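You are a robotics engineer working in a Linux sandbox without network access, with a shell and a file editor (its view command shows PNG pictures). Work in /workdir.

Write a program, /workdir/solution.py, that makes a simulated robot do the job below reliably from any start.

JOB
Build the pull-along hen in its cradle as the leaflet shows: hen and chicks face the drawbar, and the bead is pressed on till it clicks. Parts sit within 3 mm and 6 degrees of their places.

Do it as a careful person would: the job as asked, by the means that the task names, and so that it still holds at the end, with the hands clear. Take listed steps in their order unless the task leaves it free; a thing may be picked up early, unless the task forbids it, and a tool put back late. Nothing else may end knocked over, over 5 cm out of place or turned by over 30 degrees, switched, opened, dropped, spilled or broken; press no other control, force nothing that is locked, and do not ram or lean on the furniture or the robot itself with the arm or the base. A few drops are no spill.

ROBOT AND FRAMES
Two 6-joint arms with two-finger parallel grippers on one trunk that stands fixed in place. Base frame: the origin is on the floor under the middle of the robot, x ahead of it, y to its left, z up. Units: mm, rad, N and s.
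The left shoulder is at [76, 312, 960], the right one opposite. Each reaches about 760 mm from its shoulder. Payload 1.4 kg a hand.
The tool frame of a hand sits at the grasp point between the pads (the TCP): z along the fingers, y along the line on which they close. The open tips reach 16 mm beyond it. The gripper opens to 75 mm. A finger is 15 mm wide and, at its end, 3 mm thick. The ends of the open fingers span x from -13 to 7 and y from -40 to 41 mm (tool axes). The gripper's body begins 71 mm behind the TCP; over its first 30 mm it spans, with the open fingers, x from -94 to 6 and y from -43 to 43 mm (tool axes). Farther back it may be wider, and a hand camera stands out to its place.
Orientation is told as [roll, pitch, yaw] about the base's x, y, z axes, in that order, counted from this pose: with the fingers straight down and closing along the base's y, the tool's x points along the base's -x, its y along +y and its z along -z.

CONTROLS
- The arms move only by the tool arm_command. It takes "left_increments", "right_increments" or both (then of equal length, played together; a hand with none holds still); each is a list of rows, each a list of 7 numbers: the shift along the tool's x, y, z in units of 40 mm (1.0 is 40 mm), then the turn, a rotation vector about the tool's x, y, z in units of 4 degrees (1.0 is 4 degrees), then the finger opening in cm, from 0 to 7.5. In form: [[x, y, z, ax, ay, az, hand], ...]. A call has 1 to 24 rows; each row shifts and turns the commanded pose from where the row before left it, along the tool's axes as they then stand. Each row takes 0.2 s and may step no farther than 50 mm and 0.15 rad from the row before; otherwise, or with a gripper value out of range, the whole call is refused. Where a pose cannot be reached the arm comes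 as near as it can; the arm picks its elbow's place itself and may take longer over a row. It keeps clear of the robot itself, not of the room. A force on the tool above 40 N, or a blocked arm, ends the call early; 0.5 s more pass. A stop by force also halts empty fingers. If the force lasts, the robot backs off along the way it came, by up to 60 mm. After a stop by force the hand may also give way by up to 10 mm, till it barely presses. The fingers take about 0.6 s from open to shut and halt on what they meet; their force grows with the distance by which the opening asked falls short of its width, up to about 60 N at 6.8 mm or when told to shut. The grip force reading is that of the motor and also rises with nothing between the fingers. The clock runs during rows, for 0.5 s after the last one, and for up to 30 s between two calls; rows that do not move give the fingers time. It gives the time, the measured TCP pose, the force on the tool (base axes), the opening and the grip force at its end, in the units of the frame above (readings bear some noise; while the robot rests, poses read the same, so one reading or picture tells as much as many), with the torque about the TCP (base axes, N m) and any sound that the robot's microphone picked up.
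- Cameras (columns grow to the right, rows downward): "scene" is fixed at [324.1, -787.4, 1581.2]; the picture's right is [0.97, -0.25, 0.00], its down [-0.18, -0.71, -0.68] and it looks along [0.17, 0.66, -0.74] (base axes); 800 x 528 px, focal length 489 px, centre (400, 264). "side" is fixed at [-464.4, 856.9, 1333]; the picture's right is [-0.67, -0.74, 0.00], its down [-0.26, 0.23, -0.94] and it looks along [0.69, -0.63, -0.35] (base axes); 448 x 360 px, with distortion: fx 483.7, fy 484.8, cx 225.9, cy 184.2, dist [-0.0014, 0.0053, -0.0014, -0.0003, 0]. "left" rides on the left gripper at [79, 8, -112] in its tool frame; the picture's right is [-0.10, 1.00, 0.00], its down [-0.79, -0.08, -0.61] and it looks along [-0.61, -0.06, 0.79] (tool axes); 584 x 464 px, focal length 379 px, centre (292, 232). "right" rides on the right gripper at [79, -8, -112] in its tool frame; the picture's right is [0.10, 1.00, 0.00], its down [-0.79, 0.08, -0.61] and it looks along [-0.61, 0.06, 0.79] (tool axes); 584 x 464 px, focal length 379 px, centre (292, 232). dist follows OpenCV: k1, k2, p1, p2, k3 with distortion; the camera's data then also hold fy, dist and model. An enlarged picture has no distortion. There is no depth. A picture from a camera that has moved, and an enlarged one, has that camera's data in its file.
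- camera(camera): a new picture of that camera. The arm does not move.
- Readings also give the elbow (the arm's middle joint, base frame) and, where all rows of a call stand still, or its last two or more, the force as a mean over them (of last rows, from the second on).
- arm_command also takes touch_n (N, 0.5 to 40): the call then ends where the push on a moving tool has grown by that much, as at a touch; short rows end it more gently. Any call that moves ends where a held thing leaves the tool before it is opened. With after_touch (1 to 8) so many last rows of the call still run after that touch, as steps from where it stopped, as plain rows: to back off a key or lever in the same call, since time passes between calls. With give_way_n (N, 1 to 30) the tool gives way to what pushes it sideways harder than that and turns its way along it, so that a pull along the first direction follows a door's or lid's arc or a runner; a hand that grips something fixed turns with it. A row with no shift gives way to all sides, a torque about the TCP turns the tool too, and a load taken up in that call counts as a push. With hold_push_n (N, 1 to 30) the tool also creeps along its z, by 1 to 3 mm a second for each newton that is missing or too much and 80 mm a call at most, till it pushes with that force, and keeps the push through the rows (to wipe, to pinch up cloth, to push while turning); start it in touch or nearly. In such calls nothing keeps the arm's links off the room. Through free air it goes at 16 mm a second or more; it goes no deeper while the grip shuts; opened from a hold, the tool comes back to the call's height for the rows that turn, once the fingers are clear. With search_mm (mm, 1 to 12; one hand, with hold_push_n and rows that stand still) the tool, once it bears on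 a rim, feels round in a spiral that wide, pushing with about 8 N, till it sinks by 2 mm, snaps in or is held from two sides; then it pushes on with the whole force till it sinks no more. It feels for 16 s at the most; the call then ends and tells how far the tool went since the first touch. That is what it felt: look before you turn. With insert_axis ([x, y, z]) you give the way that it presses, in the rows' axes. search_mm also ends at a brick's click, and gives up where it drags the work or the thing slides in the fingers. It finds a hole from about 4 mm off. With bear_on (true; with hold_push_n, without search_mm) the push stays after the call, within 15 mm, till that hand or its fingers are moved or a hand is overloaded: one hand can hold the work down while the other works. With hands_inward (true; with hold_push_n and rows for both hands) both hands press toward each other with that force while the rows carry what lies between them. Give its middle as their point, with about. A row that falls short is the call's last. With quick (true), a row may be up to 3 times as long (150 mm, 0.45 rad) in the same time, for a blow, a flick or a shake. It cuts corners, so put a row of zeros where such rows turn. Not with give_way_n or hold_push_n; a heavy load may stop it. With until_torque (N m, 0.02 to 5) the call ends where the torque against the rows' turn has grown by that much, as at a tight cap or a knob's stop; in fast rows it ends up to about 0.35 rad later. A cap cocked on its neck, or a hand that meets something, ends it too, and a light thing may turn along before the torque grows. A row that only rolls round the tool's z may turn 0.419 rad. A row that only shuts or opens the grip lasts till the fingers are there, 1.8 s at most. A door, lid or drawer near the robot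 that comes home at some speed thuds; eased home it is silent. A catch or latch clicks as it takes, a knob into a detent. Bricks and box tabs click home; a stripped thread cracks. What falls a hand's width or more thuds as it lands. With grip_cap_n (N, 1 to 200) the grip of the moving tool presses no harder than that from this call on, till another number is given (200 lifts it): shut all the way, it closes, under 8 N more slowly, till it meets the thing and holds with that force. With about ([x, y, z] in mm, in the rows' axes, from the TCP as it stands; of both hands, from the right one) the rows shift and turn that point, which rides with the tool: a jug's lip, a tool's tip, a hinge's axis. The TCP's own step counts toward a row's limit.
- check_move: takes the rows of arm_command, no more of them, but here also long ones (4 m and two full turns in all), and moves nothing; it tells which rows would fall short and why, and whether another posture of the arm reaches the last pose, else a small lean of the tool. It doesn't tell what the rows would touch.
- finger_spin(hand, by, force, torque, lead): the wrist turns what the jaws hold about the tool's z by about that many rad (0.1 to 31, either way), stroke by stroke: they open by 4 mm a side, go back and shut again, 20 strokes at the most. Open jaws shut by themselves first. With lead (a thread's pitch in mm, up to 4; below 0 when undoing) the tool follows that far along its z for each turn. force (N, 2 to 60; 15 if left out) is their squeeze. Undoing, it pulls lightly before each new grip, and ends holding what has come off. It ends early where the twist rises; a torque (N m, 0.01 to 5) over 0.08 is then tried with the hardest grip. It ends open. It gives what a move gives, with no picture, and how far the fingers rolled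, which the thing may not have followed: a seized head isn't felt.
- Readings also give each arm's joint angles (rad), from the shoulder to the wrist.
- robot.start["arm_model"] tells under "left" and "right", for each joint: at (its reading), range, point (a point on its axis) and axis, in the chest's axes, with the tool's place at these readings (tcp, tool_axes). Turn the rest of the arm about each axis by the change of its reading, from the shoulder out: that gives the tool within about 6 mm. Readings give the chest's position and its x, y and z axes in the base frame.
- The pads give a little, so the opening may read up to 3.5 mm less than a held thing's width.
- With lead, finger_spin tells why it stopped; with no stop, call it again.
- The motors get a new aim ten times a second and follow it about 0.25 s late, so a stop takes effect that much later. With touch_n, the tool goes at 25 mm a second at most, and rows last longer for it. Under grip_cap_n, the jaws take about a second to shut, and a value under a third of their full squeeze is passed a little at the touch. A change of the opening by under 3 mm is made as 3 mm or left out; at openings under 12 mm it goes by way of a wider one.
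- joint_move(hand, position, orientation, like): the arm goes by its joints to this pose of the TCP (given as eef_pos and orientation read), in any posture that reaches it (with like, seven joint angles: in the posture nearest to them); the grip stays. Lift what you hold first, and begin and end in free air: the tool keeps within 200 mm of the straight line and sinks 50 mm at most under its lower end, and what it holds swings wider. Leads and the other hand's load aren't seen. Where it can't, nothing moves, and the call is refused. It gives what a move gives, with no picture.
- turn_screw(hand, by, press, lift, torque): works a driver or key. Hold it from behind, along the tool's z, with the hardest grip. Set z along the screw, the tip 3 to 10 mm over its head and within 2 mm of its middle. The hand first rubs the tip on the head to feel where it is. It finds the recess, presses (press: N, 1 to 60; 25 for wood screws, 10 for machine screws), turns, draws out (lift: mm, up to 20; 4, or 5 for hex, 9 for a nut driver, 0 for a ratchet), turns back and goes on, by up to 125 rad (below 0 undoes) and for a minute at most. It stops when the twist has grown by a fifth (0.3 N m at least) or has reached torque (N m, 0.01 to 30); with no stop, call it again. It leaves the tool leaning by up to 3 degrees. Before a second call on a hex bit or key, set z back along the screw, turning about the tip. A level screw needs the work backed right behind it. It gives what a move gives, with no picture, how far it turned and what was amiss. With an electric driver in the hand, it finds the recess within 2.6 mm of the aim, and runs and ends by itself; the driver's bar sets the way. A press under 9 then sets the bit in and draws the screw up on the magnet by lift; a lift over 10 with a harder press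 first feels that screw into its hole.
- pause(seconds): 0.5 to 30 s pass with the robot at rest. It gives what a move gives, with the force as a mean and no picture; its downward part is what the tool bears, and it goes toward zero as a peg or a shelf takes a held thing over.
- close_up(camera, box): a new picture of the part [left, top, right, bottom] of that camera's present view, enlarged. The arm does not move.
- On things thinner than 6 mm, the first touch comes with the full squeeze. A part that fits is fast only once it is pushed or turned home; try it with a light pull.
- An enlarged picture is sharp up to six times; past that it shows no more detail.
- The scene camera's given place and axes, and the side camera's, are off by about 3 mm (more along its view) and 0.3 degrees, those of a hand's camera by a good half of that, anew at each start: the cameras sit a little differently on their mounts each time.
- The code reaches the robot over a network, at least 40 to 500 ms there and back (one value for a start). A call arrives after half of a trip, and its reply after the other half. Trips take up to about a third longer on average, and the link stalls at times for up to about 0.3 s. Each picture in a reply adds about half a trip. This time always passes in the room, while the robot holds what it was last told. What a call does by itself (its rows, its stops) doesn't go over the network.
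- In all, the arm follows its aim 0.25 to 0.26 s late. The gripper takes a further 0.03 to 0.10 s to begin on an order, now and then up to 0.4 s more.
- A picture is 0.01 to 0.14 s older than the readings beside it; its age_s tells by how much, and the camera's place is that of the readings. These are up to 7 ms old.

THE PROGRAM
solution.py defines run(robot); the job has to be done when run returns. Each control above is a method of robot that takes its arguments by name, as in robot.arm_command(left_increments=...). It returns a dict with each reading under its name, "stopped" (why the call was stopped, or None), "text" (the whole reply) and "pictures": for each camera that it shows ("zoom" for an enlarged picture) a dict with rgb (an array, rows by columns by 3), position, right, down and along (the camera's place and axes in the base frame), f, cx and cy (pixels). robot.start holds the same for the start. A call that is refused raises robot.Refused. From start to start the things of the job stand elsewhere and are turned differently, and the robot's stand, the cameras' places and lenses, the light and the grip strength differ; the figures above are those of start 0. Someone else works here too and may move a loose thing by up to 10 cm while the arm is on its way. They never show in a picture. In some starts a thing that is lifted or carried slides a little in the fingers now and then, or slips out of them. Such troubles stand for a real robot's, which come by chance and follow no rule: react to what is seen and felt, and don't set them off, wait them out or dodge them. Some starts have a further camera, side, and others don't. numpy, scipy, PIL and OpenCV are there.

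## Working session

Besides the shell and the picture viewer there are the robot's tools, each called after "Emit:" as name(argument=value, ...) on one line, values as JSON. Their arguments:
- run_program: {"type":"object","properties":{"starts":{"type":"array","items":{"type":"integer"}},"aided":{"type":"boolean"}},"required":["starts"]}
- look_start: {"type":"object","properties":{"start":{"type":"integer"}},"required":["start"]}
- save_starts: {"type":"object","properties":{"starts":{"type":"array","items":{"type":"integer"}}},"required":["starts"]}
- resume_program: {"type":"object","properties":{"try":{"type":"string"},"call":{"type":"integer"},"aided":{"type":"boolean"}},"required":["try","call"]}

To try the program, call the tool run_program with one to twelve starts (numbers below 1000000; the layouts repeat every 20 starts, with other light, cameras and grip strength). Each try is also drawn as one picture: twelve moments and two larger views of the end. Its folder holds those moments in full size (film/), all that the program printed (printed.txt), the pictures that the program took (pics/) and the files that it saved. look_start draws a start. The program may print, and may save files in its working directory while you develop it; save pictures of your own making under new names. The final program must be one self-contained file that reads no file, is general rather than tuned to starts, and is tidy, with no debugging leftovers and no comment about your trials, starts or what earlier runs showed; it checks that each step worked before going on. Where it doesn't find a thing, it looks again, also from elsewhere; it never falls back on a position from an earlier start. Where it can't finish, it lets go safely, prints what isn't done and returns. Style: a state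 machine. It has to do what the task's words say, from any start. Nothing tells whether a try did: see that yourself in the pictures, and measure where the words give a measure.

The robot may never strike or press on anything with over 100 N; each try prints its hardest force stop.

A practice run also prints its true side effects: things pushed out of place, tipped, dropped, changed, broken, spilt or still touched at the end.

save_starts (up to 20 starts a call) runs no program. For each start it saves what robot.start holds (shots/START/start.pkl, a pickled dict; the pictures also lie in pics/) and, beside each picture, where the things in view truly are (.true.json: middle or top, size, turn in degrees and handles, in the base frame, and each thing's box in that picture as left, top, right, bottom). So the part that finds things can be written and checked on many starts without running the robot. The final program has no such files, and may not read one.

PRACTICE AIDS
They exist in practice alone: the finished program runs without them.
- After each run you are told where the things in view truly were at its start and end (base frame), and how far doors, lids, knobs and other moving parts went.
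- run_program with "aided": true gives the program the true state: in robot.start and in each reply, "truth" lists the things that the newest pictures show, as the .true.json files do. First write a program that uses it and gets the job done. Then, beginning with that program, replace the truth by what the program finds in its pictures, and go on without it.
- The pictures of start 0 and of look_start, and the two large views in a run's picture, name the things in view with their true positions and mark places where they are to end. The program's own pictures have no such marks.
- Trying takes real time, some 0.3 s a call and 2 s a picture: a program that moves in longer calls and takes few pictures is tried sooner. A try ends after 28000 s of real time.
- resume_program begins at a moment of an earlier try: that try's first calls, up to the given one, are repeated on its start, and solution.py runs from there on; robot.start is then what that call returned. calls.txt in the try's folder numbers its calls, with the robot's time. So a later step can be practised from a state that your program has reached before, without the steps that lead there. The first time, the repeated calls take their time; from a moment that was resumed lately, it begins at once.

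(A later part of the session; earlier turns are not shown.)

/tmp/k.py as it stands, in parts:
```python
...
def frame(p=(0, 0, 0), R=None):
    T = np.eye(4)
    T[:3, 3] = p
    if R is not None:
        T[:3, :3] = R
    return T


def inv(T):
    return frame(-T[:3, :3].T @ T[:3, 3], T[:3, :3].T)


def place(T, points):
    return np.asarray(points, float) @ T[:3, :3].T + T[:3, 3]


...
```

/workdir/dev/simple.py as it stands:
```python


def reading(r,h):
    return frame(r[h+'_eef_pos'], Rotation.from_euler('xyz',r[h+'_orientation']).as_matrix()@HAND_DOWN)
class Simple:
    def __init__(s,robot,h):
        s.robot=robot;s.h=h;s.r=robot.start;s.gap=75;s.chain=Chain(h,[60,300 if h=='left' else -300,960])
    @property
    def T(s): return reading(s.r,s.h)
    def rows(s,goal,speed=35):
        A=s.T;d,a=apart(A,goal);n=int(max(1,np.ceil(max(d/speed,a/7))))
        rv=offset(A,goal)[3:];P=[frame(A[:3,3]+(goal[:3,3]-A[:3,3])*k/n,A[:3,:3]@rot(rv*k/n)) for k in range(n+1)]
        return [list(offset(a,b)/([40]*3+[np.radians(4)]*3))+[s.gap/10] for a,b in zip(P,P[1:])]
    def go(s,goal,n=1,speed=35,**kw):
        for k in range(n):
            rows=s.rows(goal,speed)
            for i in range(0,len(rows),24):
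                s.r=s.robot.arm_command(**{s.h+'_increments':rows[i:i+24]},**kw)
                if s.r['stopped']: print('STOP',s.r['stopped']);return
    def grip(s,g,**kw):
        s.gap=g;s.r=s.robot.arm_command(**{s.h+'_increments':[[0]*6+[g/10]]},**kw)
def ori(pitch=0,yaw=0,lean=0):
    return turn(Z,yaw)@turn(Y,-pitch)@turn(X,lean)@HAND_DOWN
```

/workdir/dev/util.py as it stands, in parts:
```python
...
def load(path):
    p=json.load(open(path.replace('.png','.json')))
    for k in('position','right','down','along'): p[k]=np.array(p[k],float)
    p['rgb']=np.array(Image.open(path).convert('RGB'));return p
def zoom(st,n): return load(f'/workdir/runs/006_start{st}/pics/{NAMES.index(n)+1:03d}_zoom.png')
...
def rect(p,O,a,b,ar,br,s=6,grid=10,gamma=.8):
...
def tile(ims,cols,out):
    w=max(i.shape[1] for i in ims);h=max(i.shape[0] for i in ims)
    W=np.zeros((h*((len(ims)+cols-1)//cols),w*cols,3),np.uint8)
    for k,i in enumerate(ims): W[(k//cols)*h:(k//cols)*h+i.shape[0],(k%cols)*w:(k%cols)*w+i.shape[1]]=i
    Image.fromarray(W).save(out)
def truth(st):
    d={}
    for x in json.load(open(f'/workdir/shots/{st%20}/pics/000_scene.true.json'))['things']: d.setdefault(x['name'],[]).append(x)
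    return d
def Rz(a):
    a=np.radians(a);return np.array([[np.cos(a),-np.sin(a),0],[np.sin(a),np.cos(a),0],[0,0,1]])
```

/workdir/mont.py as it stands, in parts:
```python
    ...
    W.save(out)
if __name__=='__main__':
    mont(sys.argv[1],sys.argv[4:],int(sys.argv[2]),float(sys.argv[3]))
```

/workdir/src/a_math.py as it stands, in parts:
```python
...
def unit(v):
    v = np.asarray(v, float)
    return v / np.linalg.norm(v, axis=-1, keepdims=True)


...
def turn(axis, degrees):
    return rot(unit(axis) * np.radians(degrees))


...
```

View /tmp/a.png

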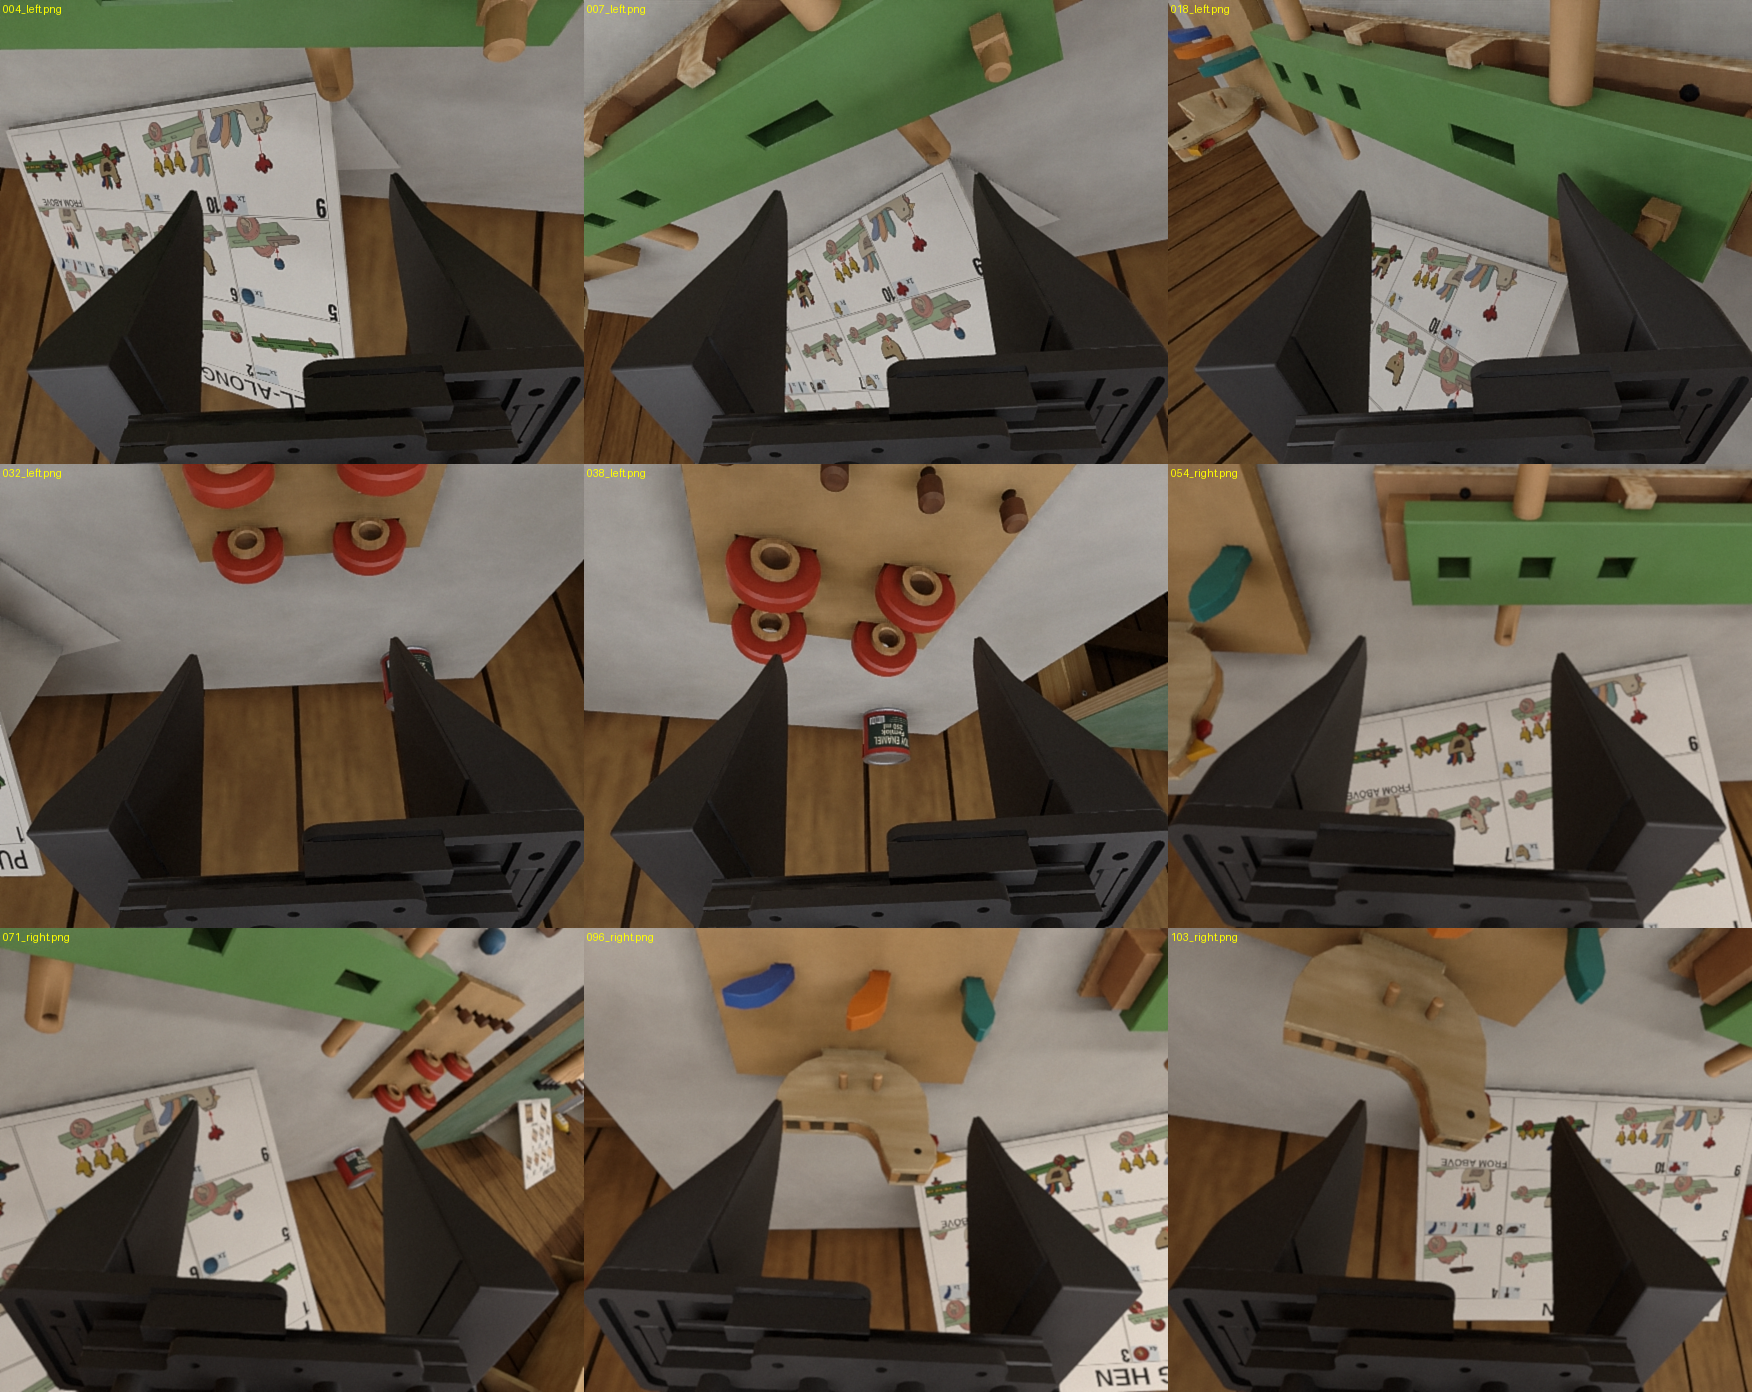

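```bash
cd /workdir; cat >> dev/util.py <<'E'
import sys;sys.path.insert(0,'/workdir/src')
def calls(run):
    "list of (name, kw, reply, tag, picture-with-rgb or None)"
    log=pickle.load(open(f'/workdir/runs/{run}/calls.pkl','rb'));files=[f for f in sorted(glob.glob(f'/workdir/runs/{run}/pics/*.png'),key=lambda f:int(f.split('/')[-1].split('_')[0])) if not f.split('/')[-1].startswith('000')]
    out=[];k=0;last=None
    for name,kw,r,tag,n in log:
        if 'left_eef_pos' in r: last=r
        f=None
        if name in('camera','close_up'): f=files[k];k+=1
        out.append(dict(name=name,kw=kw,r=r,state=last,tag=tag,file=f))
    return out
E
cd dev; cat ../src/a_math.py ../src/b_kin.py simple.py > k.py; python3 - <<'E'
from util import *
from k import *
C=[c for c in calls('007_start2') if c['file'] and c['tag']=='hand']
ims=[]
c=C[0];T=reading(c['state'],'left');p=load(c['file'])
ims.append(rect(p,place(T,[0,-40,0]),T[:3,0],T[:3,2],(-120,110),(-190,40),s=3.8,grid=10,gamma=.5))
c=C[1];T=reading(c['state'],'left');p=load(c['file'])
ims.append(rect(p,place(T,[-20,0,0]),T[:3,1],T[:3,2],(-115,115),(-190,40),s=3.8,grid=10,gamma=.5))
tile(ims,2,'/tmp/a.png')
for h,c in(('right',C[0]),('left',C[-1])):
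    p=load(c['file']);T=reading(c['state'],h);print(inv(T)@frame(p['position'],np.c_[p['right'],p['down'],p['along']]))
E
```

```text
[[   0.1    -0.79   -0.61   79.9 ]
 [   1.      0.08    0.06   -7.26]
 [   0.     -0.61    0.79 -112.4 ]
 [   0.      0.      0.      1.  ]]
[[  -0.1    -0.79   -0.61   79.76]
 [   1.     -0.08   -0.06    7.04]
 [   0.     -0.61    0.79 -111.78]
 [   0.      0.      0.      1.  ]]
```

View /tmp/a.png

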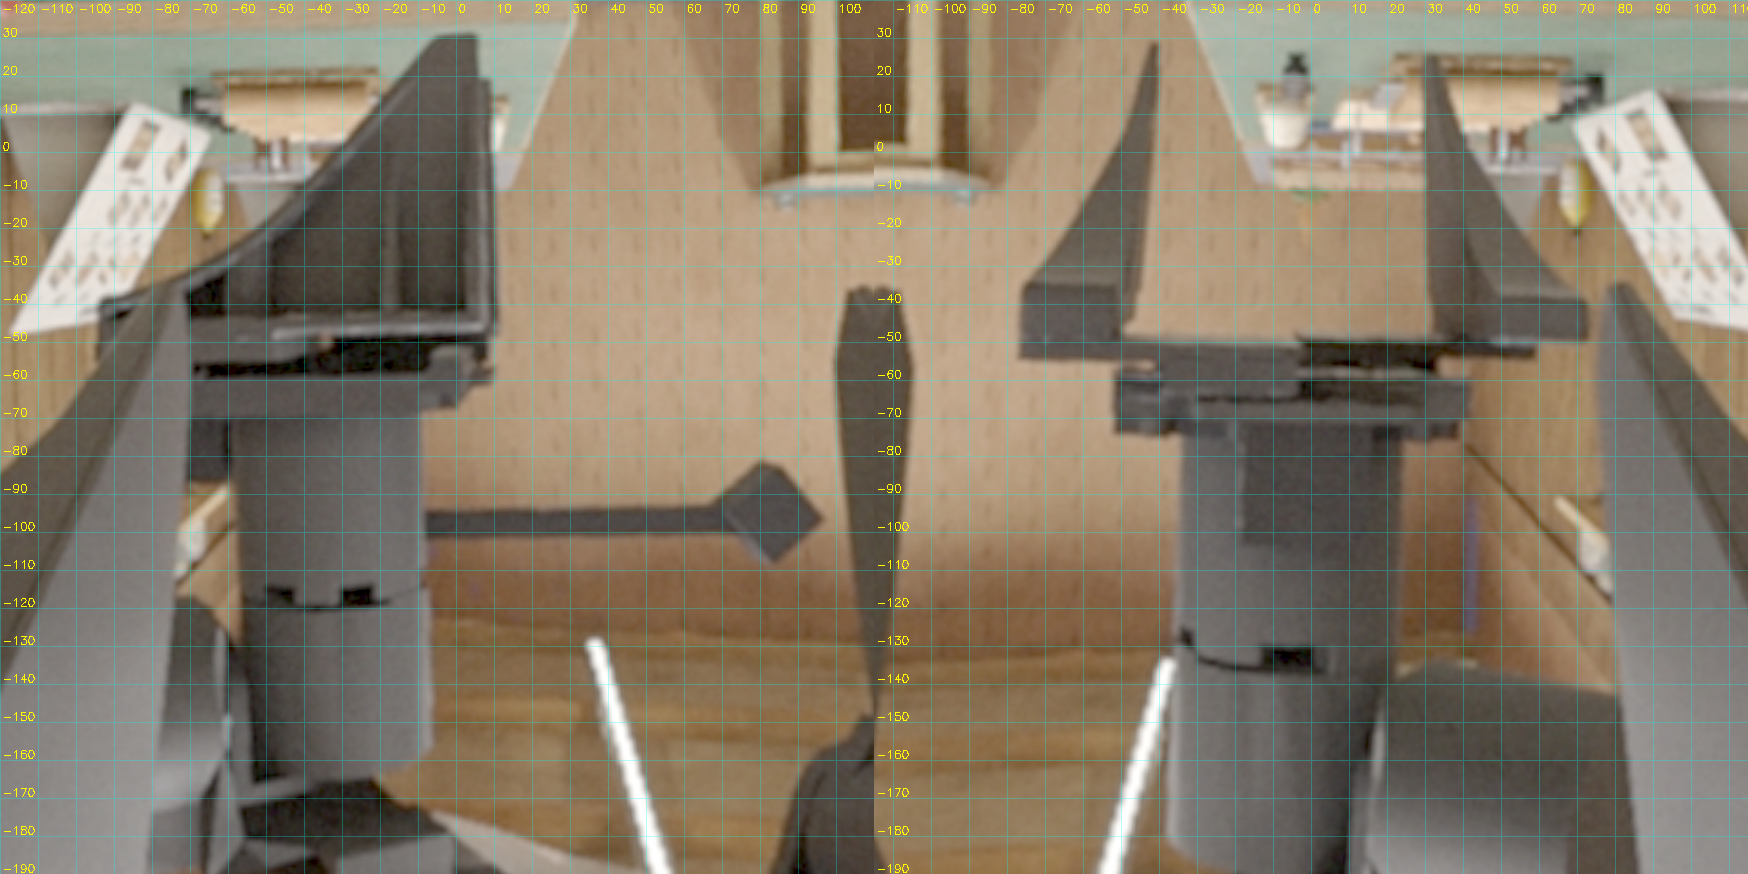

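```bash
cd /workdir/dev; python3 - <<'E'
from util import *
from k import *
st=2;d=truth(st);h=d['wooden hen'][0];R=Rz(h['yaw']+90);H=np.array(h['centre'])
def part(n,dx,dy,ar,br,s=7):
    O=H+R@np.array([dx,dy,0]);O[2]=760
    return rect(zoom(st,n),O,-R[:,1],[0,0,1],ar,br,s=s,grid=10,gamma=.7)
tile([part('fa',-80,75,(-25,25),(-5,80)),part('fa',-80,0,(-25,30),(-5,80)),part('fb',-80,-75,(-25,35),(-5,80)),part('wa',-155,68,(-25,30),(-5,80))],4,'/tmp/a1.png')
tile([part('wa',-155,3,(-40,40),(-5,55)),part('ca',-225,0,(-45,45),(-5,55))],2,'/tmp/a2.png')
a=np.array(Image.open('/tmp/a1.png'));b=np.array(Image.open('/tmp/a2.png'))
w=d['red wheel'];Rw=Rz(w[0]['yaw']+90)
O=np.array(d['walnut drawbar'][0]['centre'])+[0,0,5];Rb=Rz(d['walnut drawbar'][0]['yaw']+90)
c=rect(zoom(st,'bar'),O,-Rb[:,1],Rb[:,0],(-45,45),(-25,35),s=7,gamma=.7)
b=np.hstack([b,c[:b.shape[0],:]])
tile([a,b],1,'/tmp/a.png')
# tray-local truth
for name in('hen','wheel'):
    acc=[]
    for st in range(20):
        t=json.load(open(f'/workdir/shots/{st}/pics/000_scene.true.json'))['things']
        sel=[x for x in t if (('wheel' in x['name'] or 'linch' in x['name']) if name=='wheel' else x['centre'][1]<0)]
        P=np.array([x['centre'] for x in sel]);P=P-P.mean(0)*[1,1,0];acc.append(P@Rz(sel[0]['yaw']+90))
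    m=np.mean(acc,0)
    for it in range(2):
        for i,P in enumerate(acc):
            a=np.arctan2(np.sum(P[:,0]*m[:,1]-P[:,1]*m[:,0]),np.sum(P[:,:2]*m[:,:2]));acc[i]=P@Rz(np.degrees(a)).T
        m=np.mean(acc,0)
    for x,p,s in zip(sel,m,np.std(acc,0)): print(x['name'],p-m[0]*[1,1,0],s,x['size'],x['tilt'])
E
```

```text
wooden hen [  0.   0. 816.] [0.24 0.21 0.  ] [132.0, 50.0, 138.0] 0
walnut wing [-150.      3.26  764.  ] [0.28 0.26 0.  ] [58.0, 10.0, 37.0] 0
walnut wing [-150.09  -72.83  764.  ] [0.31 0.27 0.  ] [58.0, 10.0, 37.0] 0
red comb [-149.84   69.25  768.  ] [0.25 0.23 0.  ] [38.0, 10.0, 35.0] 0
teal tail feather [-74.98  74.99 786.  ] [0.21 0.25 0.  ] [21.0, 10.0, 75.0] 0
orange tail feather [-74.97   1.72 784.  ] [0.24 0.26 0.  ] [31.0, 10.0, 71.0] 0
blue tail feather [-75.22 -72.14 776.  ] [0.28 0.25 0.  ] [41.0, 10.0, 56.0] 3
red wheel [  0.   0. 773.] [0.25 0.3  0.  ] [54.0, 24.0, 54.0] 0
walnut linchpin [-75.09  25.01 763.  ] [0.21 0.22 0.  ] [13.0, 13.0, 35.0] 0
red wheel [ -0.02 -93.95 773.  ] [0.31 0.26 0.  ] [54.0, 24.0, 54.0] 0
walnut linchpin [-74.98 -23.06 763.  ] [0.23 0.2  0.  ] [13.0, 13.0, 35.0] 0
red wheel [ 69.91  -0.05 773.  ] [0.26 0.22 0.  ] [54.0, 24.0, 54.0] 0
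walnut linchpin [-75.17 -70.98 763.  ] [0.27 0.24 0.  ] [13.0, 13.0, 35.0] 0
red wheel [ 69.96 -93.97 773.  ] [0.26 0.23 0.  ] [54.0, 24.0, 54.0] 0
walnut linchpin [ -75.08 -119.13  763.  ] [0.23 0.26 0.  ] [13.0, 13.0, 35.0] 0
```

View /tmp/a.png

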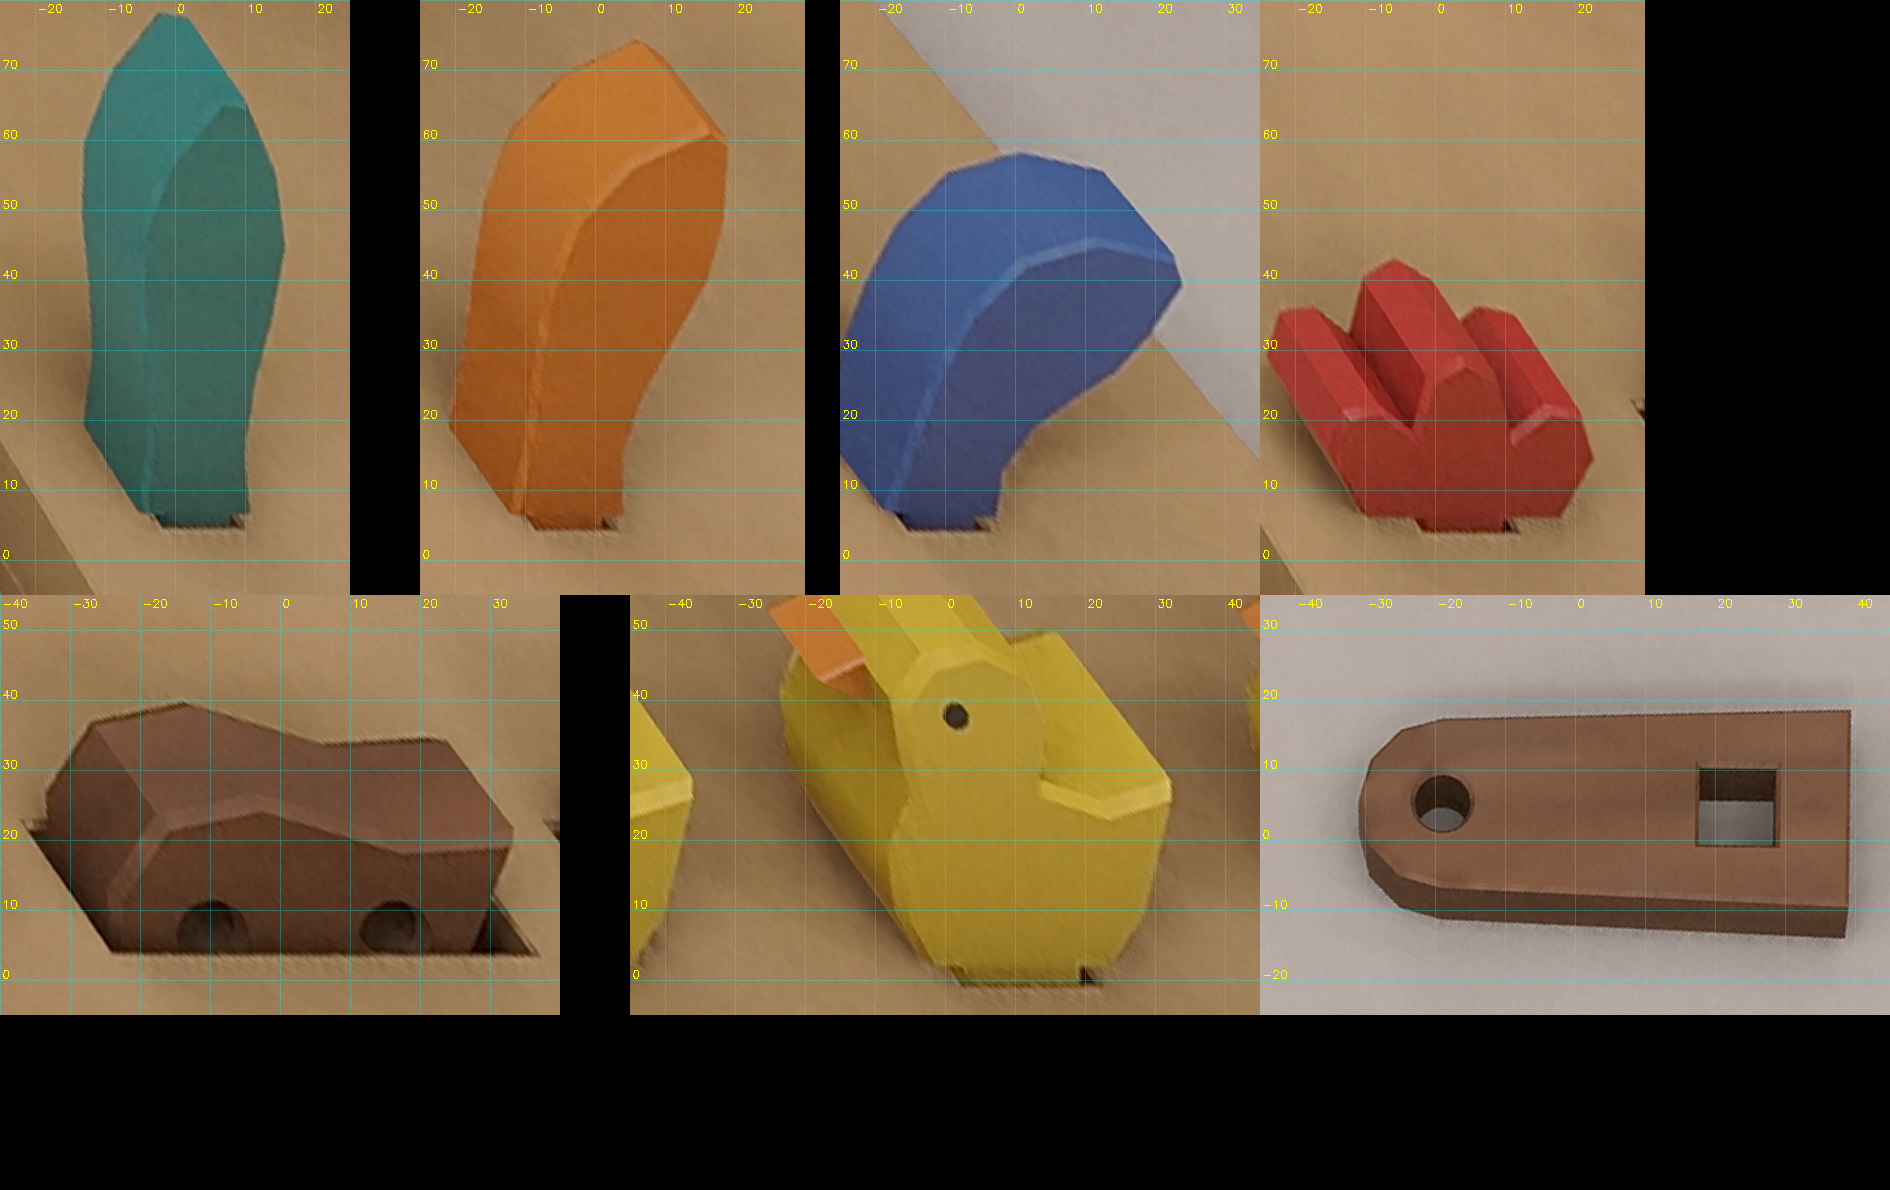

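```bash
cd /workdir; cat > src/c_shape.py <<'E'


# ---------------------------------------------------------------- shapes

PAINTS = {
    "green": (84, 120, 60), "red": (150, 38, 28), "walnut": (74, 44, 32),
    "beech": (172, 122, 74), "birch": (160, 132, 88), "board": (150, 112, 64),
    "teal": (32, 98, 84), "orange": (172, 78, 22), "blue": (42, 58, 116),
    "yellow": (170, 138, 24), "bead": (52, 88, 118), "cradle": (140, 92, 54),
    "dark": (36, 34, 34),
}
PAINT_NAMES = list(PAINTS)


def inset(outline, by):
    """An outline with every side moved to its left."""
    along = unit(np.roll(outline, -1, 0) - outline)
    left = np.c_[-along[:, 1], along[:, 0]]
    before = np.roll(left, 1, 0)
    return outline + by * (left + before) / np.maximum(1 + (left * before).sum(1), 0.4)[:, None]


def wound(outline, sense):
    p = np.asarray(outline, float)
    area = np.sum(p[:, 0] * np.roll(p[:, 1], -1) - p[:, 1] * np.roll(p[:, 0], -1))
    return p if area * sense > 0 else p[::-1]


def oblong(x, y, width, length):
    return np.array([(-1, -1), (1, -1), (1, 1), (-1, 1)]) * [width / 2, length / 2] + [x, y]


def circle(x, y, radius, count=20):
    a = np.arange(count) * 2 * np.pi / count
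    return np.c_[x + radius * np.cos(a), y + radius * np.sin(a)]


UPRIGHT = frame(R=np.column_stack([Y, Z, X]))


class Shape:
    """Painted faces of a thing, in its own frame. Plain faces only hide things."""

    def __init__(self):
        self.points, self.loops, self.paints, self.plain = [], [], [], []

    def _ring(self, outline, height, at):
        first = len(self.points)
        self.points.extend(place(at, np.c_[outline, np.full(len(outline), height)]))
        return np.arange(first, len(self.points))

    def _face(self, loops, paint, plain):
        self.loops.append(loops)
        self.paints.append(PAINT_NAMES.index(paint))
        self.plain.append(plain)

    def _walls(self, rings, paint, plain):
        paints = [paint] * len(rings) if isinstance(paint, str) else paint
        for a, b, colour in zip(rings, rings[1:], paints):
            for i in range(len(a)):
                self._face([np.array([a[i - 1], a[i], b[i], b[i - 1]])], colour, plain)

    def slab(self, paint, outline, low, high, bevel=0.0, holes=(), at=np.eye(4), plain=False):
        """An outline drawn out along z; holes are (outline, chamfer) pairs."""
        ends = []
        for edge, cut in [(wound(outline, 1), bevel)] + [(wound(h, -1), c) for h, c in holes]:
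            levels = [(edge, low), (edge, high)]
            if cut:
                small = inset(edge, cut)
                levels = [(small, low), (edge, low + cut), (edge, high - cut), (small, high)]
            rings = [self._ring(o, z, at) for o, z in levels]
            self._walls(rings, paint, plain)
            ends.append((rings[0][::-1], rings[-1]))
        for loops in zip(*ends):
            self._face(list(loops), paint, plain)
        return self

    def loft(self, paint, sections, at=np.eye(4), plain=False, tube=False):
        """Outlines at rising heights, joined; a tube's last one joins its first."""
        rings = [self._ring(o, z, at) for o, z in sections]
        self._walls(rings + rings[:1] if tube else rings, paint, plain)
        if not tube:
            ends = (paint, paint) if isinstance(paint, str) else (paint[0], paint[-1])
            self._face([rings[0][::-1]], ends[0], plain)
            self._face([rings[-1]], ends[1], plain)
        return self

    def turned(self, paint, profile, count=20, **how):
        return self.loft(paint, [(circle(0, 0, r, count), z) for r, z in profile], **how)

    def done(self):
        self.points = np.array(self.points)
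        self.paints, self.plain = np.array(self.paints), np.array(self.plain)
        rims = [self.points[loops[0]] for loops in self.loops]
        self.anchors = np.array([p.mean(0) for p in rims])
        self.normals = unit([np.cross(p - c, np.roll(p, -1, 0) - c).sum(0) + 1e-12
                             for p, c in zip(rims, self.anchors)])
        owner = {(a, b): face for face, loops in enumerate(self.loops)
                 for loop in loops for a, b in zip(loop, np.roll(loop, -1))}
        edges = np.array([(a, b, face, owner[b, a]) for (a, b), face in owner.items() if a < b])
        self.edges, self.edge_faces = edges[:, :2], edges[:, 2:]
        self.sharp = (self.normals[edges[:, 2]] * self.normals[edges[:, 3]]).sum(1) < 0.85
        self.middle = (self.points.min(0) + self.points.max(0)) / 2
        self.radius = np.linalg.norm(self.points - self.middle, axis=1).max()
        return self
E
cat > dev/params0.py <<'E'
import numpy as np
def rel(pts,u0,w0): return [[round(-(u-u0),2),round(w-w0,2)] for u,w in pts]
P=dict(
 ch=[29,175,-175,20,1.0],                    # half width, front, rear, thickness, bevel
 slot_hen=[66,12,42,1.0], slot_chick=[-50,-100,-150,13,18,1.0],
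 axle=[107,-107,-10,8,72,1.5,63.5,3.3],      # yf,yr,z,r,tip,chamfer,hole x,hole r
 post=[154,10,10,4,20,1.0],
 cradle=[34,205,-56,-50,22,187,160,-12,24,-62,8,38,-10],
 wheel=[27,7,1.5,14,12,1.2,8.8,1.5],
 pin=[6.5,20,35,1.5,2.8,1.2],
 bar=[[14,-15],[14,-15],[12,43],[10.4,49],[6,53.4],[0,55]], barh=[10,.6,11,.8,43,4,.6],
 bead=[[6,0],[9.5,3],[11,7.5],[11.5,12],[11,16.5],[9.5,21],[6,24]],
 teal=rel([(-4.5,6.5),(-3.5,20),(-4.5,36),(-4,47),(-0.5,58),(6.5,65.5),(10,65),(14.5,55),(16,45),(13.5,33),(11,22),(10.2,14),(11,6.5)],3.3,5),
 orange=rel([(-12,6.5),(-10,22),(-8,36),(-3.5,48),(4.5,57),(16,62.5),(19,60),(18.5,50),(15.5,39),(10,29),(5.5,20),(4,14),(4,6.5)],-4,5),
 blue=rel([(-19,6.5),(-15,19),(-11.5,29),(-7,36.5),(0.5,43.5),(11,46),(22,43),(24,39),(20,33),(14,26),(3,19),(-1.5,13),(-2.5,6.5)],-11,5),
 comb=rel([(-10,6.5),(-15,14),(-13,20.5),(-8,21.5),(-3,17),(-1.5,26),(3.5,29.5),(8.5,26),(10.5,17),(16,22),(20.5,21),(22.5,15),(18,6.5)],4,5.5),
 chick=rel([(-1,1.5),(-7,9),(-9,17),(-6.5,26),(-8,34),(-7.5,41),(-3,46),(4,47),(11,43),(14,37),(13,27),(22,24.5),(31.5,27.5),(30,17),(26.5,8),(22,1.5)],10.5,.5),
 chickx=[8,1.2,9.3,37.2,1.8],
 wing=rel([(-24.5,0),(-24.5,11),(-17,23),(-3,25.5),(17,19),(33,21),(27,2),(15,-9),(-2,-11.5),(-17,-8)],3.3,6.5), wingx=[5,1,13,4,1],
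 hen=rel([(-16,6.5),(-13.5,16),(-28,23.5),(-40,38),(-46,57),(-46,78),(-45,95),(-47.5,104),(-47,118),(-40,127.5),(-13.3,127.5),(-8,116),(-5.5,101),(1,89),(11,83.5),(72.5,83.5),(71.5,60),(65.5,38),(53,23),(39,16),(41,6.5)],12.5,5.5),
 henx=[10,5.4,.8,17.5,-8.5,45.5,3.3,25,1.2,45,105,3], sock=[39.5,-3.5,-21.5,-39.5,12],
 beak=[[59,110],[73,104],[59,99],[4,0]], wattle=[[59,99],[65,98],[67,91],[62,86],[58,90],[3,0]],
 tray1=[-100,95,-142,48,22], tray2=[-250,30,-120,120,22],
 lay2=[[0,-7],[-75,77],[-75,10],[-75,-58],[-150,69],[-150,4.5],[-150,-71.5],[-222,75],[-222,0],[-222,-75]],
 layw=[0,0,0],
)
P={k:np.array(v,float) for k,v in P.items()}
E
cat > dev/models.py <<'E'
def tenoned(o,width,depth):
    o=np.array(o,float);o[0,1]=o[-1,1]=0;w=width/2
    return np.vstack([o,[(-w,0),(-w,-depth+2),(-w+1.5,-depth),(w-1.5,-depth),(w,-depth+2),(w,0)]])
def along_x(y,z): return frame([0,y,z])@UPRIGHT
def make(name,P):
    s=Shape()
    if name=='chassis':
        hw,f,r,t,b=P['ch'];y,w,l,c=P['slot_hen'];sc=P['slot_chick']
        s.slab('green',[(-hw,r),(hw,r),(hw,f),(-hw,f)],-t,0,b,[(oblong(0,y,w,l),c)]+[(oblong(0,yy,sc[3],sc[4]),sc[5]) for yy in sc[:3]])
        yf,yr,z,ra,tip,c,hx,hr=P['axle']
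        for yy in(yf,yr):
            s.turned('beech',[(ra,hw),(ra,tip-c),(ra-c,tip)],at=along_x(yy,z))
            s.turned('beech',[(ra-c,-tip),(ra,-tip+c),(ra,-hw)],at=along_x(yy,z))
        y,w,h,r,top,c=P['post']
        s.slab('beech',oblong(0,y,w,w),0,h).turned('beech',[(r,h),(r,top-c),(r-c,top)],16,at=frame([0,y,0]))
    if name=='cradle':
        hw,hl,z0,z1,bw,b1,b0,bt,y1,y2,th,xo,tt=P['cradle']
        s.slab('cradle',oblong(0,0,2*hw,2*hl),z0,z1)
        for sg in(1,-1): s.slab('cradle',oblong(0,sg*(b1+b0)/2,2*bw,b1-b0),z1,bt)
        for y in(y1,y2):
            s.slab('cradle',oblong(0,y,2*xo,2*th),z1,tt,plain=True)
    if name=='wheel':
        R,w,b,rh,wh,bh,rb,cb=P['wheel']
        s.turned(['beech']*2+['red']*5+['beech']*6,[(rh-bh,-wh),(rh,-wh+bh),(rh,-w),(R-b,-w),(R,-w+b),(R,w-b),(R-b,w),(rh,w),(rh,wh-bh),(rh-bh,wh),(rb+cb,wh),(rb,wh-cb),(rb,-wh+cb),(rb+cb,-wh)] ,32,at=UPRIGHT,tube=True) if False else None
        s.turned(['beech']*2+['red']*5+['beech']*7,[(rh-bh,-wh),(rh,-wh+bh),(rh,-w),(R-b,-w),(R,-w+b),(R,w-b),(R-b,w),(rh,w),(rh,wh-bh),(rh-bh,wh),(rb+cb,wh),(rb,wh-cb),(rb,-wh+cb),(rb+cb,-wh)] ,32,at=UPRIGHT,tube=True)
    if name=='pin':
        R,h0,h1,b,r,c=P['pin']
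        s.turned('walnut',[(r-c,0),(r,c),(r,h0),(R-b,h0),(R,h0+b),(R,h1-b),(R-b,h1)])
    if name=='bar':
        o=P['bar'];t,b,q,c,y,r,c2=P['barh']
        o=np.vstack([o[1:],o[1:-1][::-1]*[-1,1]])
        s.slab('walnut',o,0,t,b,[(oblong(0,0,q,q),c),(circle(0,y,r,16),c2)])
    if name=='bead': s.turned('bead',P['bead'],24)
    if name in('teal','orange','blue','comb'):
        s.slab('red' if name=='comb' else name,tenoned(P[name],11,11 if name=='comb' else 14),-5,5,.8,at=UPRIGHT)
    if name=='chick':
        t,b,ey,ez,er=P['chickx']
        o=np.array(P['chick']);o[0,1]=o[-1,1]=0
        s.slab('yellow',o,-t,t,b,at=UPRIGHT).slab('yellow',oblong(0,-7.5,17,15),-6,6,at=UPRIGHT,plain=True)
        s.slab('dark',circle(ey,ez,er,10),-t-.1,t+.1,at=UPRIGHT)
        s.slab('orange',[(18,37),(25,34),(18,31)],-3,3,at=UPRIGHT,plain=True)
    if name=='wing':
        t,b,y,r,c=P['wingx']
        s.slab('walnut',P['wing'],-t,t,b,[(circle(y,0,r,16),c),(circle(-y,0,r,16),c)],at=UPRIGHT)
    if name=='hen':
        t,ti,b,y1,y2,z,r,tip,c,ey,ez,er=P['henx'];o=np.array(P['hen']);o[0,1]=o[-1,1]=0;o[10,1]=o[9,1];o[15,1]=o[14,1]
        s.slab('birch',o,ti,t,b,at=UPRIGHT).slab('birch',o,-t,-ti,b,at=UPRIGHT)
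        k=P['sock'];w=k[4]/2
        def notch(y,z): return [(y+w,z),(y+w,z-14),(y-w,z-14),(y-w,z)]
        core=np.vstack([o[:10],notch(k[0],o[9,1]),o[10:15]]+[notch(y,o[14,1]) for y in k[1:4]]+[o[15:]])
        s.slab('beech',core,-ti,ti,at=UPRIGHT)
        s.slab('birch',oblong(0,-7.5,41,15),-5.5,5.5,at=UPRIGHT,plain=True)
        for y in(y1,y2):
            s.turned('beech',[(r,t),(r,tip-c),(r-c,tip)],16,at=along_x(y,z)).turned('beech',[(r-c,-tip),(r,-tip+c),(r,-t)],16,at=along_x(y,z))
        s.slab('dark',circle(ey,ez,er,12),-t-.1,t+.1,at=UPRIGHT)
        for n,pt in(('beak','yellow'),('wattle','red')): s.slab(pt,P[n][:-1],-P[n][-1,0],P[n][-1,0],at=UPRIGHT)
    if name in('tray1','tray2'):
        x0,x1,y0,y1,h=P[name];s.slab('board',[(x0,y0),(x1,y0),(x1,y1),(x0,y1)],0,h)
    return s.done()
E
cat > src/e_vision.py <<'E'


# ---------------------------------------------------------------- seeing

NEAR = 12.0
OPPONENT = np.array([[0.45, 0.65, 0.35], [1.0, -1.0, 0.0], [0.4, 0.4, -0.8]], np.float32)


def hues(rgb):
    """Colour without brightness."""
    v = np.asarray(rgb, np.float32) + 8
    v = v / v.sum(-1, keepdims=True)
    return np.stack([v[..., 0] - v[..., 1], (v[..., 0] + v[..., 1] - 2 * v[..., 2]) * 0.58], -1)


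PAINT_HUES = hues(list(PAINTS.values()))


def likeness(colour, paint):
    """How well hues match paints, 0 to 1; strength of colour counts less than its kind."""
    aim = PAINT_HUES[paint]
    strength = np.linalg.norm(aim, axis=-1) + 1e-6
    along = (colour * aim).sum(-1) / strength - strength
    across = (colour[..., 0] * aim[..., 1] - colour[..., 1] * aim[..., 0]) / strength
    return np.exp(-0.5 * ((along / (0.035 + 0.3 * strength)) ** 2
                          + (across / (0.028 + 0.12 * strength)) ** 2))


class View:
    """A picture, with the camera's place in whatever frame the things are given in."""

    def __init__(self, picture, pose=None, balance=(1, 1, 1)):
        self.rgb = picture["rgb"].astype(np.float32) * np.asarray(balance, np.float32)
        self.height, self.width = self.rgb.shape[:2]
        self.f = picture["f"]
        self.centre = np.array([picture["cx"], picture["cy"]]) - 0.5
        self.pose = camera_pose(picture) if pose is None else pose

    def pixels(self, points):
        """Pixels of points in the camera's frame."""
        return self.centre + self.f * points[..., :2] / np.maximum(points[..., 2:], 1e-3)

    def project(self, points):
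        return self.pixels(place(inv(self.pose), points))

    def on_level(self, pixels, height):
        rays = np.c_[(pixels - self.centre) / self.f, np.ones(len(pixels))] @ self.pose[:3, :3].T
        eye = self.pose[:3, 3]
        return eye + rays * ((height - eye[2]) / np.minimum(rays[:, 2], -1e-6))[:, None]

    def inside(self, pixels, margin=3):
        return np.all((pixels >= margin) & (pixels < [self.width - margin, self.height - margin]), -1)

    def sample(self, pixels):
        flat = pixels.reshape(len(pixels), -1, 2).astype(np.float32)
        got = cv2.remap(self.rgb, flat, None, cv2.INTER_LINEAR, borderMode=cv2.BORDER_REPLICATE)
        return got.reshape(pixels.shape[:-1] + (3,))


def camera_pose(picture):
    u, _, vt = np.linalg.svd(np.column_stack([picture[k] for k in ("right", "down", "along")]))
    return frame(picture["position"], u @ vt)


def in_front(loop):
    """The part of a polygon that lies before the camera."""
    kept = []
    for a, b in zip(loop, np.roll(loop, -1, 0)):
        if a[2] >= NEAR:
            kept.append(a)
        if (a[2] >= NEAR) != (b[2] >= NEAR):
            kept.append(a + (b - a) * (NEAR - a[2]) / (b[2] - a[2]))
    return np.array(kept).reshape(-1, 3)


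class Drawing:
    """What a view should show of some bodies, each a (shape, pose) pair."""

    def __init__(self, view, bodies):
        self.view, self.bodies = view, bodies
        size = (view.height, view.width)
        self.nearness = np.zeros(size, np.float32)
        self.body = np.full(size, -1, np.int16)
        self.face = np.zeros(size, np.int16)
        self.paint = np.full(size, -1, np.int8)
        self.across = ((np.arange(view.width) - view.centre[0]) / view.f).astype(np.float32)
        self.down = ((np.arange(view.height) - view.centre[1]) / view.f).astype(np.float32)
        for number, (shape, pose) in enumerate(bodies):
            self._draw(number, shape, inv(view.pose) @ pose)

    def _draw(self, number, shape, T):
        view = self.view
        points = place(T, shape.points)
        pixels = view.pixels(points)
        whole = points[:, 2].min() >= NEAR
        if points[:, 2].max() < NEAR or (whole and (
                np.any(pixels.max(0) < 0) or np.any(pixels.min(0) > [view.width, view.height]))):
            return
        normals = shape.normals @ T[:3, :3].T
        reach = (normals * place(T, shape.anchors)).sum(1)
        fixed = np.round(np.clip(pixels, -1e6, 1e6) * 16).astype(np.int32)
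        for face in np.nonzero(reach < -1e-6)[0]:
            loops = shape.loops[face]
            if whole or points[loops[0], 2].min() >= NEAR:
                polygons = [fixed[loop] for loop in loops]
            else:
                polygons = [np.round(view.pixels(in_front(points[loop])) * 16).astype(np.int32)
                            for loop in loops]
                polygons = [p for p in polygons if len(p)]
                if not polygons:
                    continue
            u, v, w, h = cv2.boundingRect(polygons[0])
            u0, v0 = max(u >> 4, 0), max(v >> 4, 0)
            u1, v1 = min(((u + w) >> 4) + 2, view.width), min(((v + h) >> 4) + 2, view.height)
            if u0 >= u1 or v0 >= v1:
                continue
            mask = np.zeros((v1 - v0, u1 - u0), np.uint8)
            corner = np.array([u0 << 4, v0 << 4], np.int32)
            cv2.fillPoly(mask, [p - corner for p in polygons], 1, shift=4)
            a, b, c = (normals[face] / reach[face]).tolist()
            near = a * self.across[u0:u1] + (b * self.down[v0:v1, None] + c)
            np.minimum(near, 1 / max(points[loops[0], 2].min(), NEAR), out=near)
            box = np.s_[v0:v1, u0:u1]
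            wins = (near > self.nearness[box]) & mask.view(bool)
            self.nearness[box][wins] = near[wins]
            self.body[box][wins] = number
            self.face[box][wins] = face
            self.paint[box][wins] = shape.paints[face]

    def at(self, layer, pixels):
        u, v = np.moveaxis(np.round(pixels).astype(int), -1, 0)
        return layer[np.clip(v, 0, self.view.height - 1), np.clip(u, 0, self.view.width - 1)]

    def edges(self, number, spacing=5.0, most=700):
        """Points along the edges of one body that should be seen, as a dict of arrays."""
        view = self.view
        shape, pose = self.bodies[number]
        T = inv(view.pose) @ pose
        points = place(T, shape.points)
        facing = ((shape.normals @ T[:3, :3].T) * place(T, shape.anchors)).sum(1) < 0
        first, second = facing[shape.edge_faces].T
        chosen = np.nonzero(((first != second) | (first & second & shape.sharp))
                            & ~shape.plain[shape.edge_faces[:, 0]])[0]
        ends = points[shape.edges[chosen]]
        length = np.linalg.norm(ends[:, 1] - ends[:, 0], axis=1)
        seen = np.linalg.norm(np.diff(view.pixels(ends), axis=1)[:, 0], axis=1)
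        seen = np.minimum(seen, length * view.f / 40)
        count = np.where(seen < 2.0, 0, np.maximum(1, np.round(seen / spacing))).astype(int)
        edge = np.repeat(chosen, count)
        share = np.concatenate([(np.arange(n) + 0.5) / n for n in count if n] + [np.zeros(0)])
        a, b = points[shape.edges[edge, 0]], points[shape.edges[edge, 1]]
        p = a + (b - a) * share[:, None]
        pixel = view.pixels(p)
        tangent = unit(view.pixels(p + 1e-3 * (b - a)) - pixel + 1e-12)
        flipped = ~first[edge]
        normal = np.c_[-tangent[:, 1], tangent[:, 0]] * np.where(flipped, -1, 1)[:, None]
        paint = shape.paints[shape.edge_faces[edge, flipped.astype(int)]]
        outline = first[edge] != second[edge]
        inner, outer = pixel - 2.0 * normal, pixel + 2.0 * normal
        depth = p[:, 2]
        slack = 0.8 + 5 * depth / view.f
        gap_in = 1 / np.maximum(self.at(self.nearness, inner), 1e-5) - depth
        gap_out = 1 / np.maximum(self.at(self.nearness, outer), 1e-5) - depth
        beyond = self.at(self.paint, outer).astype(int)
        good = ((depth > 2 * NEAR) & view.inside(pixel) & (self.at(self.body, inner) == number)
                & (gap_in > -slack) & (gap_out > -slack))
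        for side in (4.5, -4.5):
            probe = pixel + side * normal
            good &= ((self.at(self.body, probe) == number)
                     | (self.at(self.nearness, probe) * (depth - 3 * slack) < 1))
        kept = np.nonzero(good)[0]
        kept = kept[np.linspace(0, len(kept) - 1, min(most, len(kept))).astype(int)]
        found = dict(point=place(inv(T), p), pixel=pixel, normal=normal, paint=paint, beyond=beyond,
                     outline=outline & (beyond != paint), edge=edge, share=share)
        return {key: value[kept] for key, value in found.items()}


def edge_scores(view, edges, reach, blur=1.0):
    """For each edge point, how much like that edge the picture is at steps across it."""
    step = 0.5 * blur
    side = int(np.ceil(reach / step)) + 8
    steps = np.arange(-side, side + 1) * step
    normal = edges["normal"]
    tangent = np.c_[normal[:, 1], -normal[:, 0]]
    line = edges["pixel"][:, None] + steps[None, :, None] * normal[:, None]
    colour = np.mean([view.sample(line + t * blur * tangent[:, None]) for t in (-1.5, 0, 1.5)], 0)
    taps = np.arange(-4, 5, dtype=np.float32)
    kernel = taps * np.exp(-taps ** 2 / (2 * 1.5 ** 2))
    slope = cv2.filter2D(colour @ OPPONENT.T, -1, kernel[None] / np.abs(kernel).sum() * 2)
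    strength = np.linalg.norm(slope, axis=2)[:, 8:-8]
    hue = hues(cv2.blur(colour, (3, 1)))
    match = likeness(hue, edges["paint"][:, None])
    inner, outer = match[:, 3:-13], match[:, 13:-3]
    contrast = strength / (colour.mean(2)[:, 8:-8] * 0.08 + 5)
    score = np.tanh(contrast) * (0.08 + inner)
    score *= np.where(edges["outline"][:, None], 0.45 + np.maximum(inner - outer, 0), 0.1 + 0.6 * outer)
    return steps[8:-8], strength, score


def edge_candidates(view, edges, reach, blur=1.0, keep=3):
    """The best few places across each edge point where an edge is seen, and their scores."""
    steps, strength, score = edge_scores(view, edges, reach + blur, blur)
    before, here, after = strength[:, :-2], strength[:, 1:-1], strength[:, 2:]
    score = score[:, 1:-1] * ((here >= before) & (here > after))
    where = steps[1:-1] + 0.25 * blur * (before - after) / np.minimum(before - 2 * here + after, -1e-6)
    best = np.argsort(-score, 1)[:, :keep]
    return np.take_along_axis(where, best, 1), np.take_along_axis(score, best, 1)
E
cat > dev/shapefit.py <<'E'
import sys,time
from util import *
import util
src=''.join(open(f).read() for f in('../src/a_math.py','../src/b_kin.py','../src/c_shape.py','../src/e_vision.py','simple.py','models.py'));exec(src)
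def overlay(view,bodies,s=1,which=None,gamma=.75):
    D=Drawing(view,bodies);im=cv2.resize((255*(np.clip(view.rgb,0,255)/255)**gamma).astype(np.uint8),None,fx=s,fy=s,interpolation=cv2.INTER_CUBIC)
    for i in(which if which is not None else range(len(bodies))):
        e=D.edges(i,3,3000)
        for p,o in zip(e['pixel'],e['outline']): cv2.circle(im,tuple(np.round(((p+.5)*s-.5)*16).astype(int)),10,(255,0,255) if o else (0,255,255),-1,cv2.LINE_AA,4)
    return im
def tray_truth(st):
    d=truth(st);out=[]
    for names,loc in((['red wheel','walnut linchpin'],[(0,0),(0,-94),(70,0),(70,-94),(-75,25),(-75,-23),(-75,-71),(-75,-119)]),(['wooden hen','walnut wing','red comb','teal tail feather','orange tail feather','blue tail feather'],[(0,0),(-150,3.26),(-150,-72.8),(-150,69.25),(-75,75),(-75,1.72),(-75,-72.14)])):
        W=np.array([x['centre'][:2] for n in names for x in d[n]]);L=np.array(loc,float)
        a,b=L-L.mean(0),W-W.mean(0);an=np.degrees(np.arctan2(np.sum(a[:,0]*b[:,1]-a[:,1]*b[:,0]),np.sum(a*b)))
        R=Rz(an);out.append(frame(np.r_[W.mean(0)-R[:2,:2]@L.mean(0),740],R))
    b=d['walnut drawbar'][0];R=Rz(b['yaw']+90);out.append(frame(np.array(b['centre'])+R@[0,-20,-5],R))
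    return out
def layout(P):
    "name, shape, group, local pose"
    L=[('chassis','chassis',0,frame()),('cradle','cradle',0,frame()),('tray1','tray1',1,frame()),('tray2','tray2',2,frame()),('bar','bar',3,frame())]
    for x,y in[(0,0),(0,-94),(70,0),(70,-94)]: L.append(('wheel','wheel',1,frame([x,y,33+P['layw'][0]])))
    for y in(25,-23,-71,-119): L.append(('pin','pin',1,frame([-75,y,6])))
    for n,(x,y) in zip(['hen','teal','orange','blue','comb','wing','wing','chick','chick','chick'],P['lay2']):
        L.append((n,n,2,frame([x,y,P['tray2'][4]+(2+P['layw'][1] if n=='wing' else 0)],turn(X,3) if n=='blue' else None)))
    return L
if __name__=='__main__':
    from params0 import P
    t=time.time();S={n:make(n,P) for n in set(l[1] for l in layout(P))};print(time.time()-t)
    ims=[]
    for st,n in((2,'ch0'),(2,'hen'),(2,'wh'),(2,'ca'),(2,'wa'),(2,'ch3')):
        G=[frame([550,-100,796])]+tray_truth(st)
        t=time.time();ims.append(overlay(View(zoom(st,n)),[(S[s],G[g]@T) for _,s,g,T in layout(P)]));print(time.time()-t)
    tile(ims,2,'/tmp/a.png')
E
cd dev; python3 shapefit.py
```

```text
0.07358741760253906
0.10352420806884766
0.07278919219970703
0.0879526138305664
0.07163524627685547
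0.07325196266174316
0.07148432731628418
```

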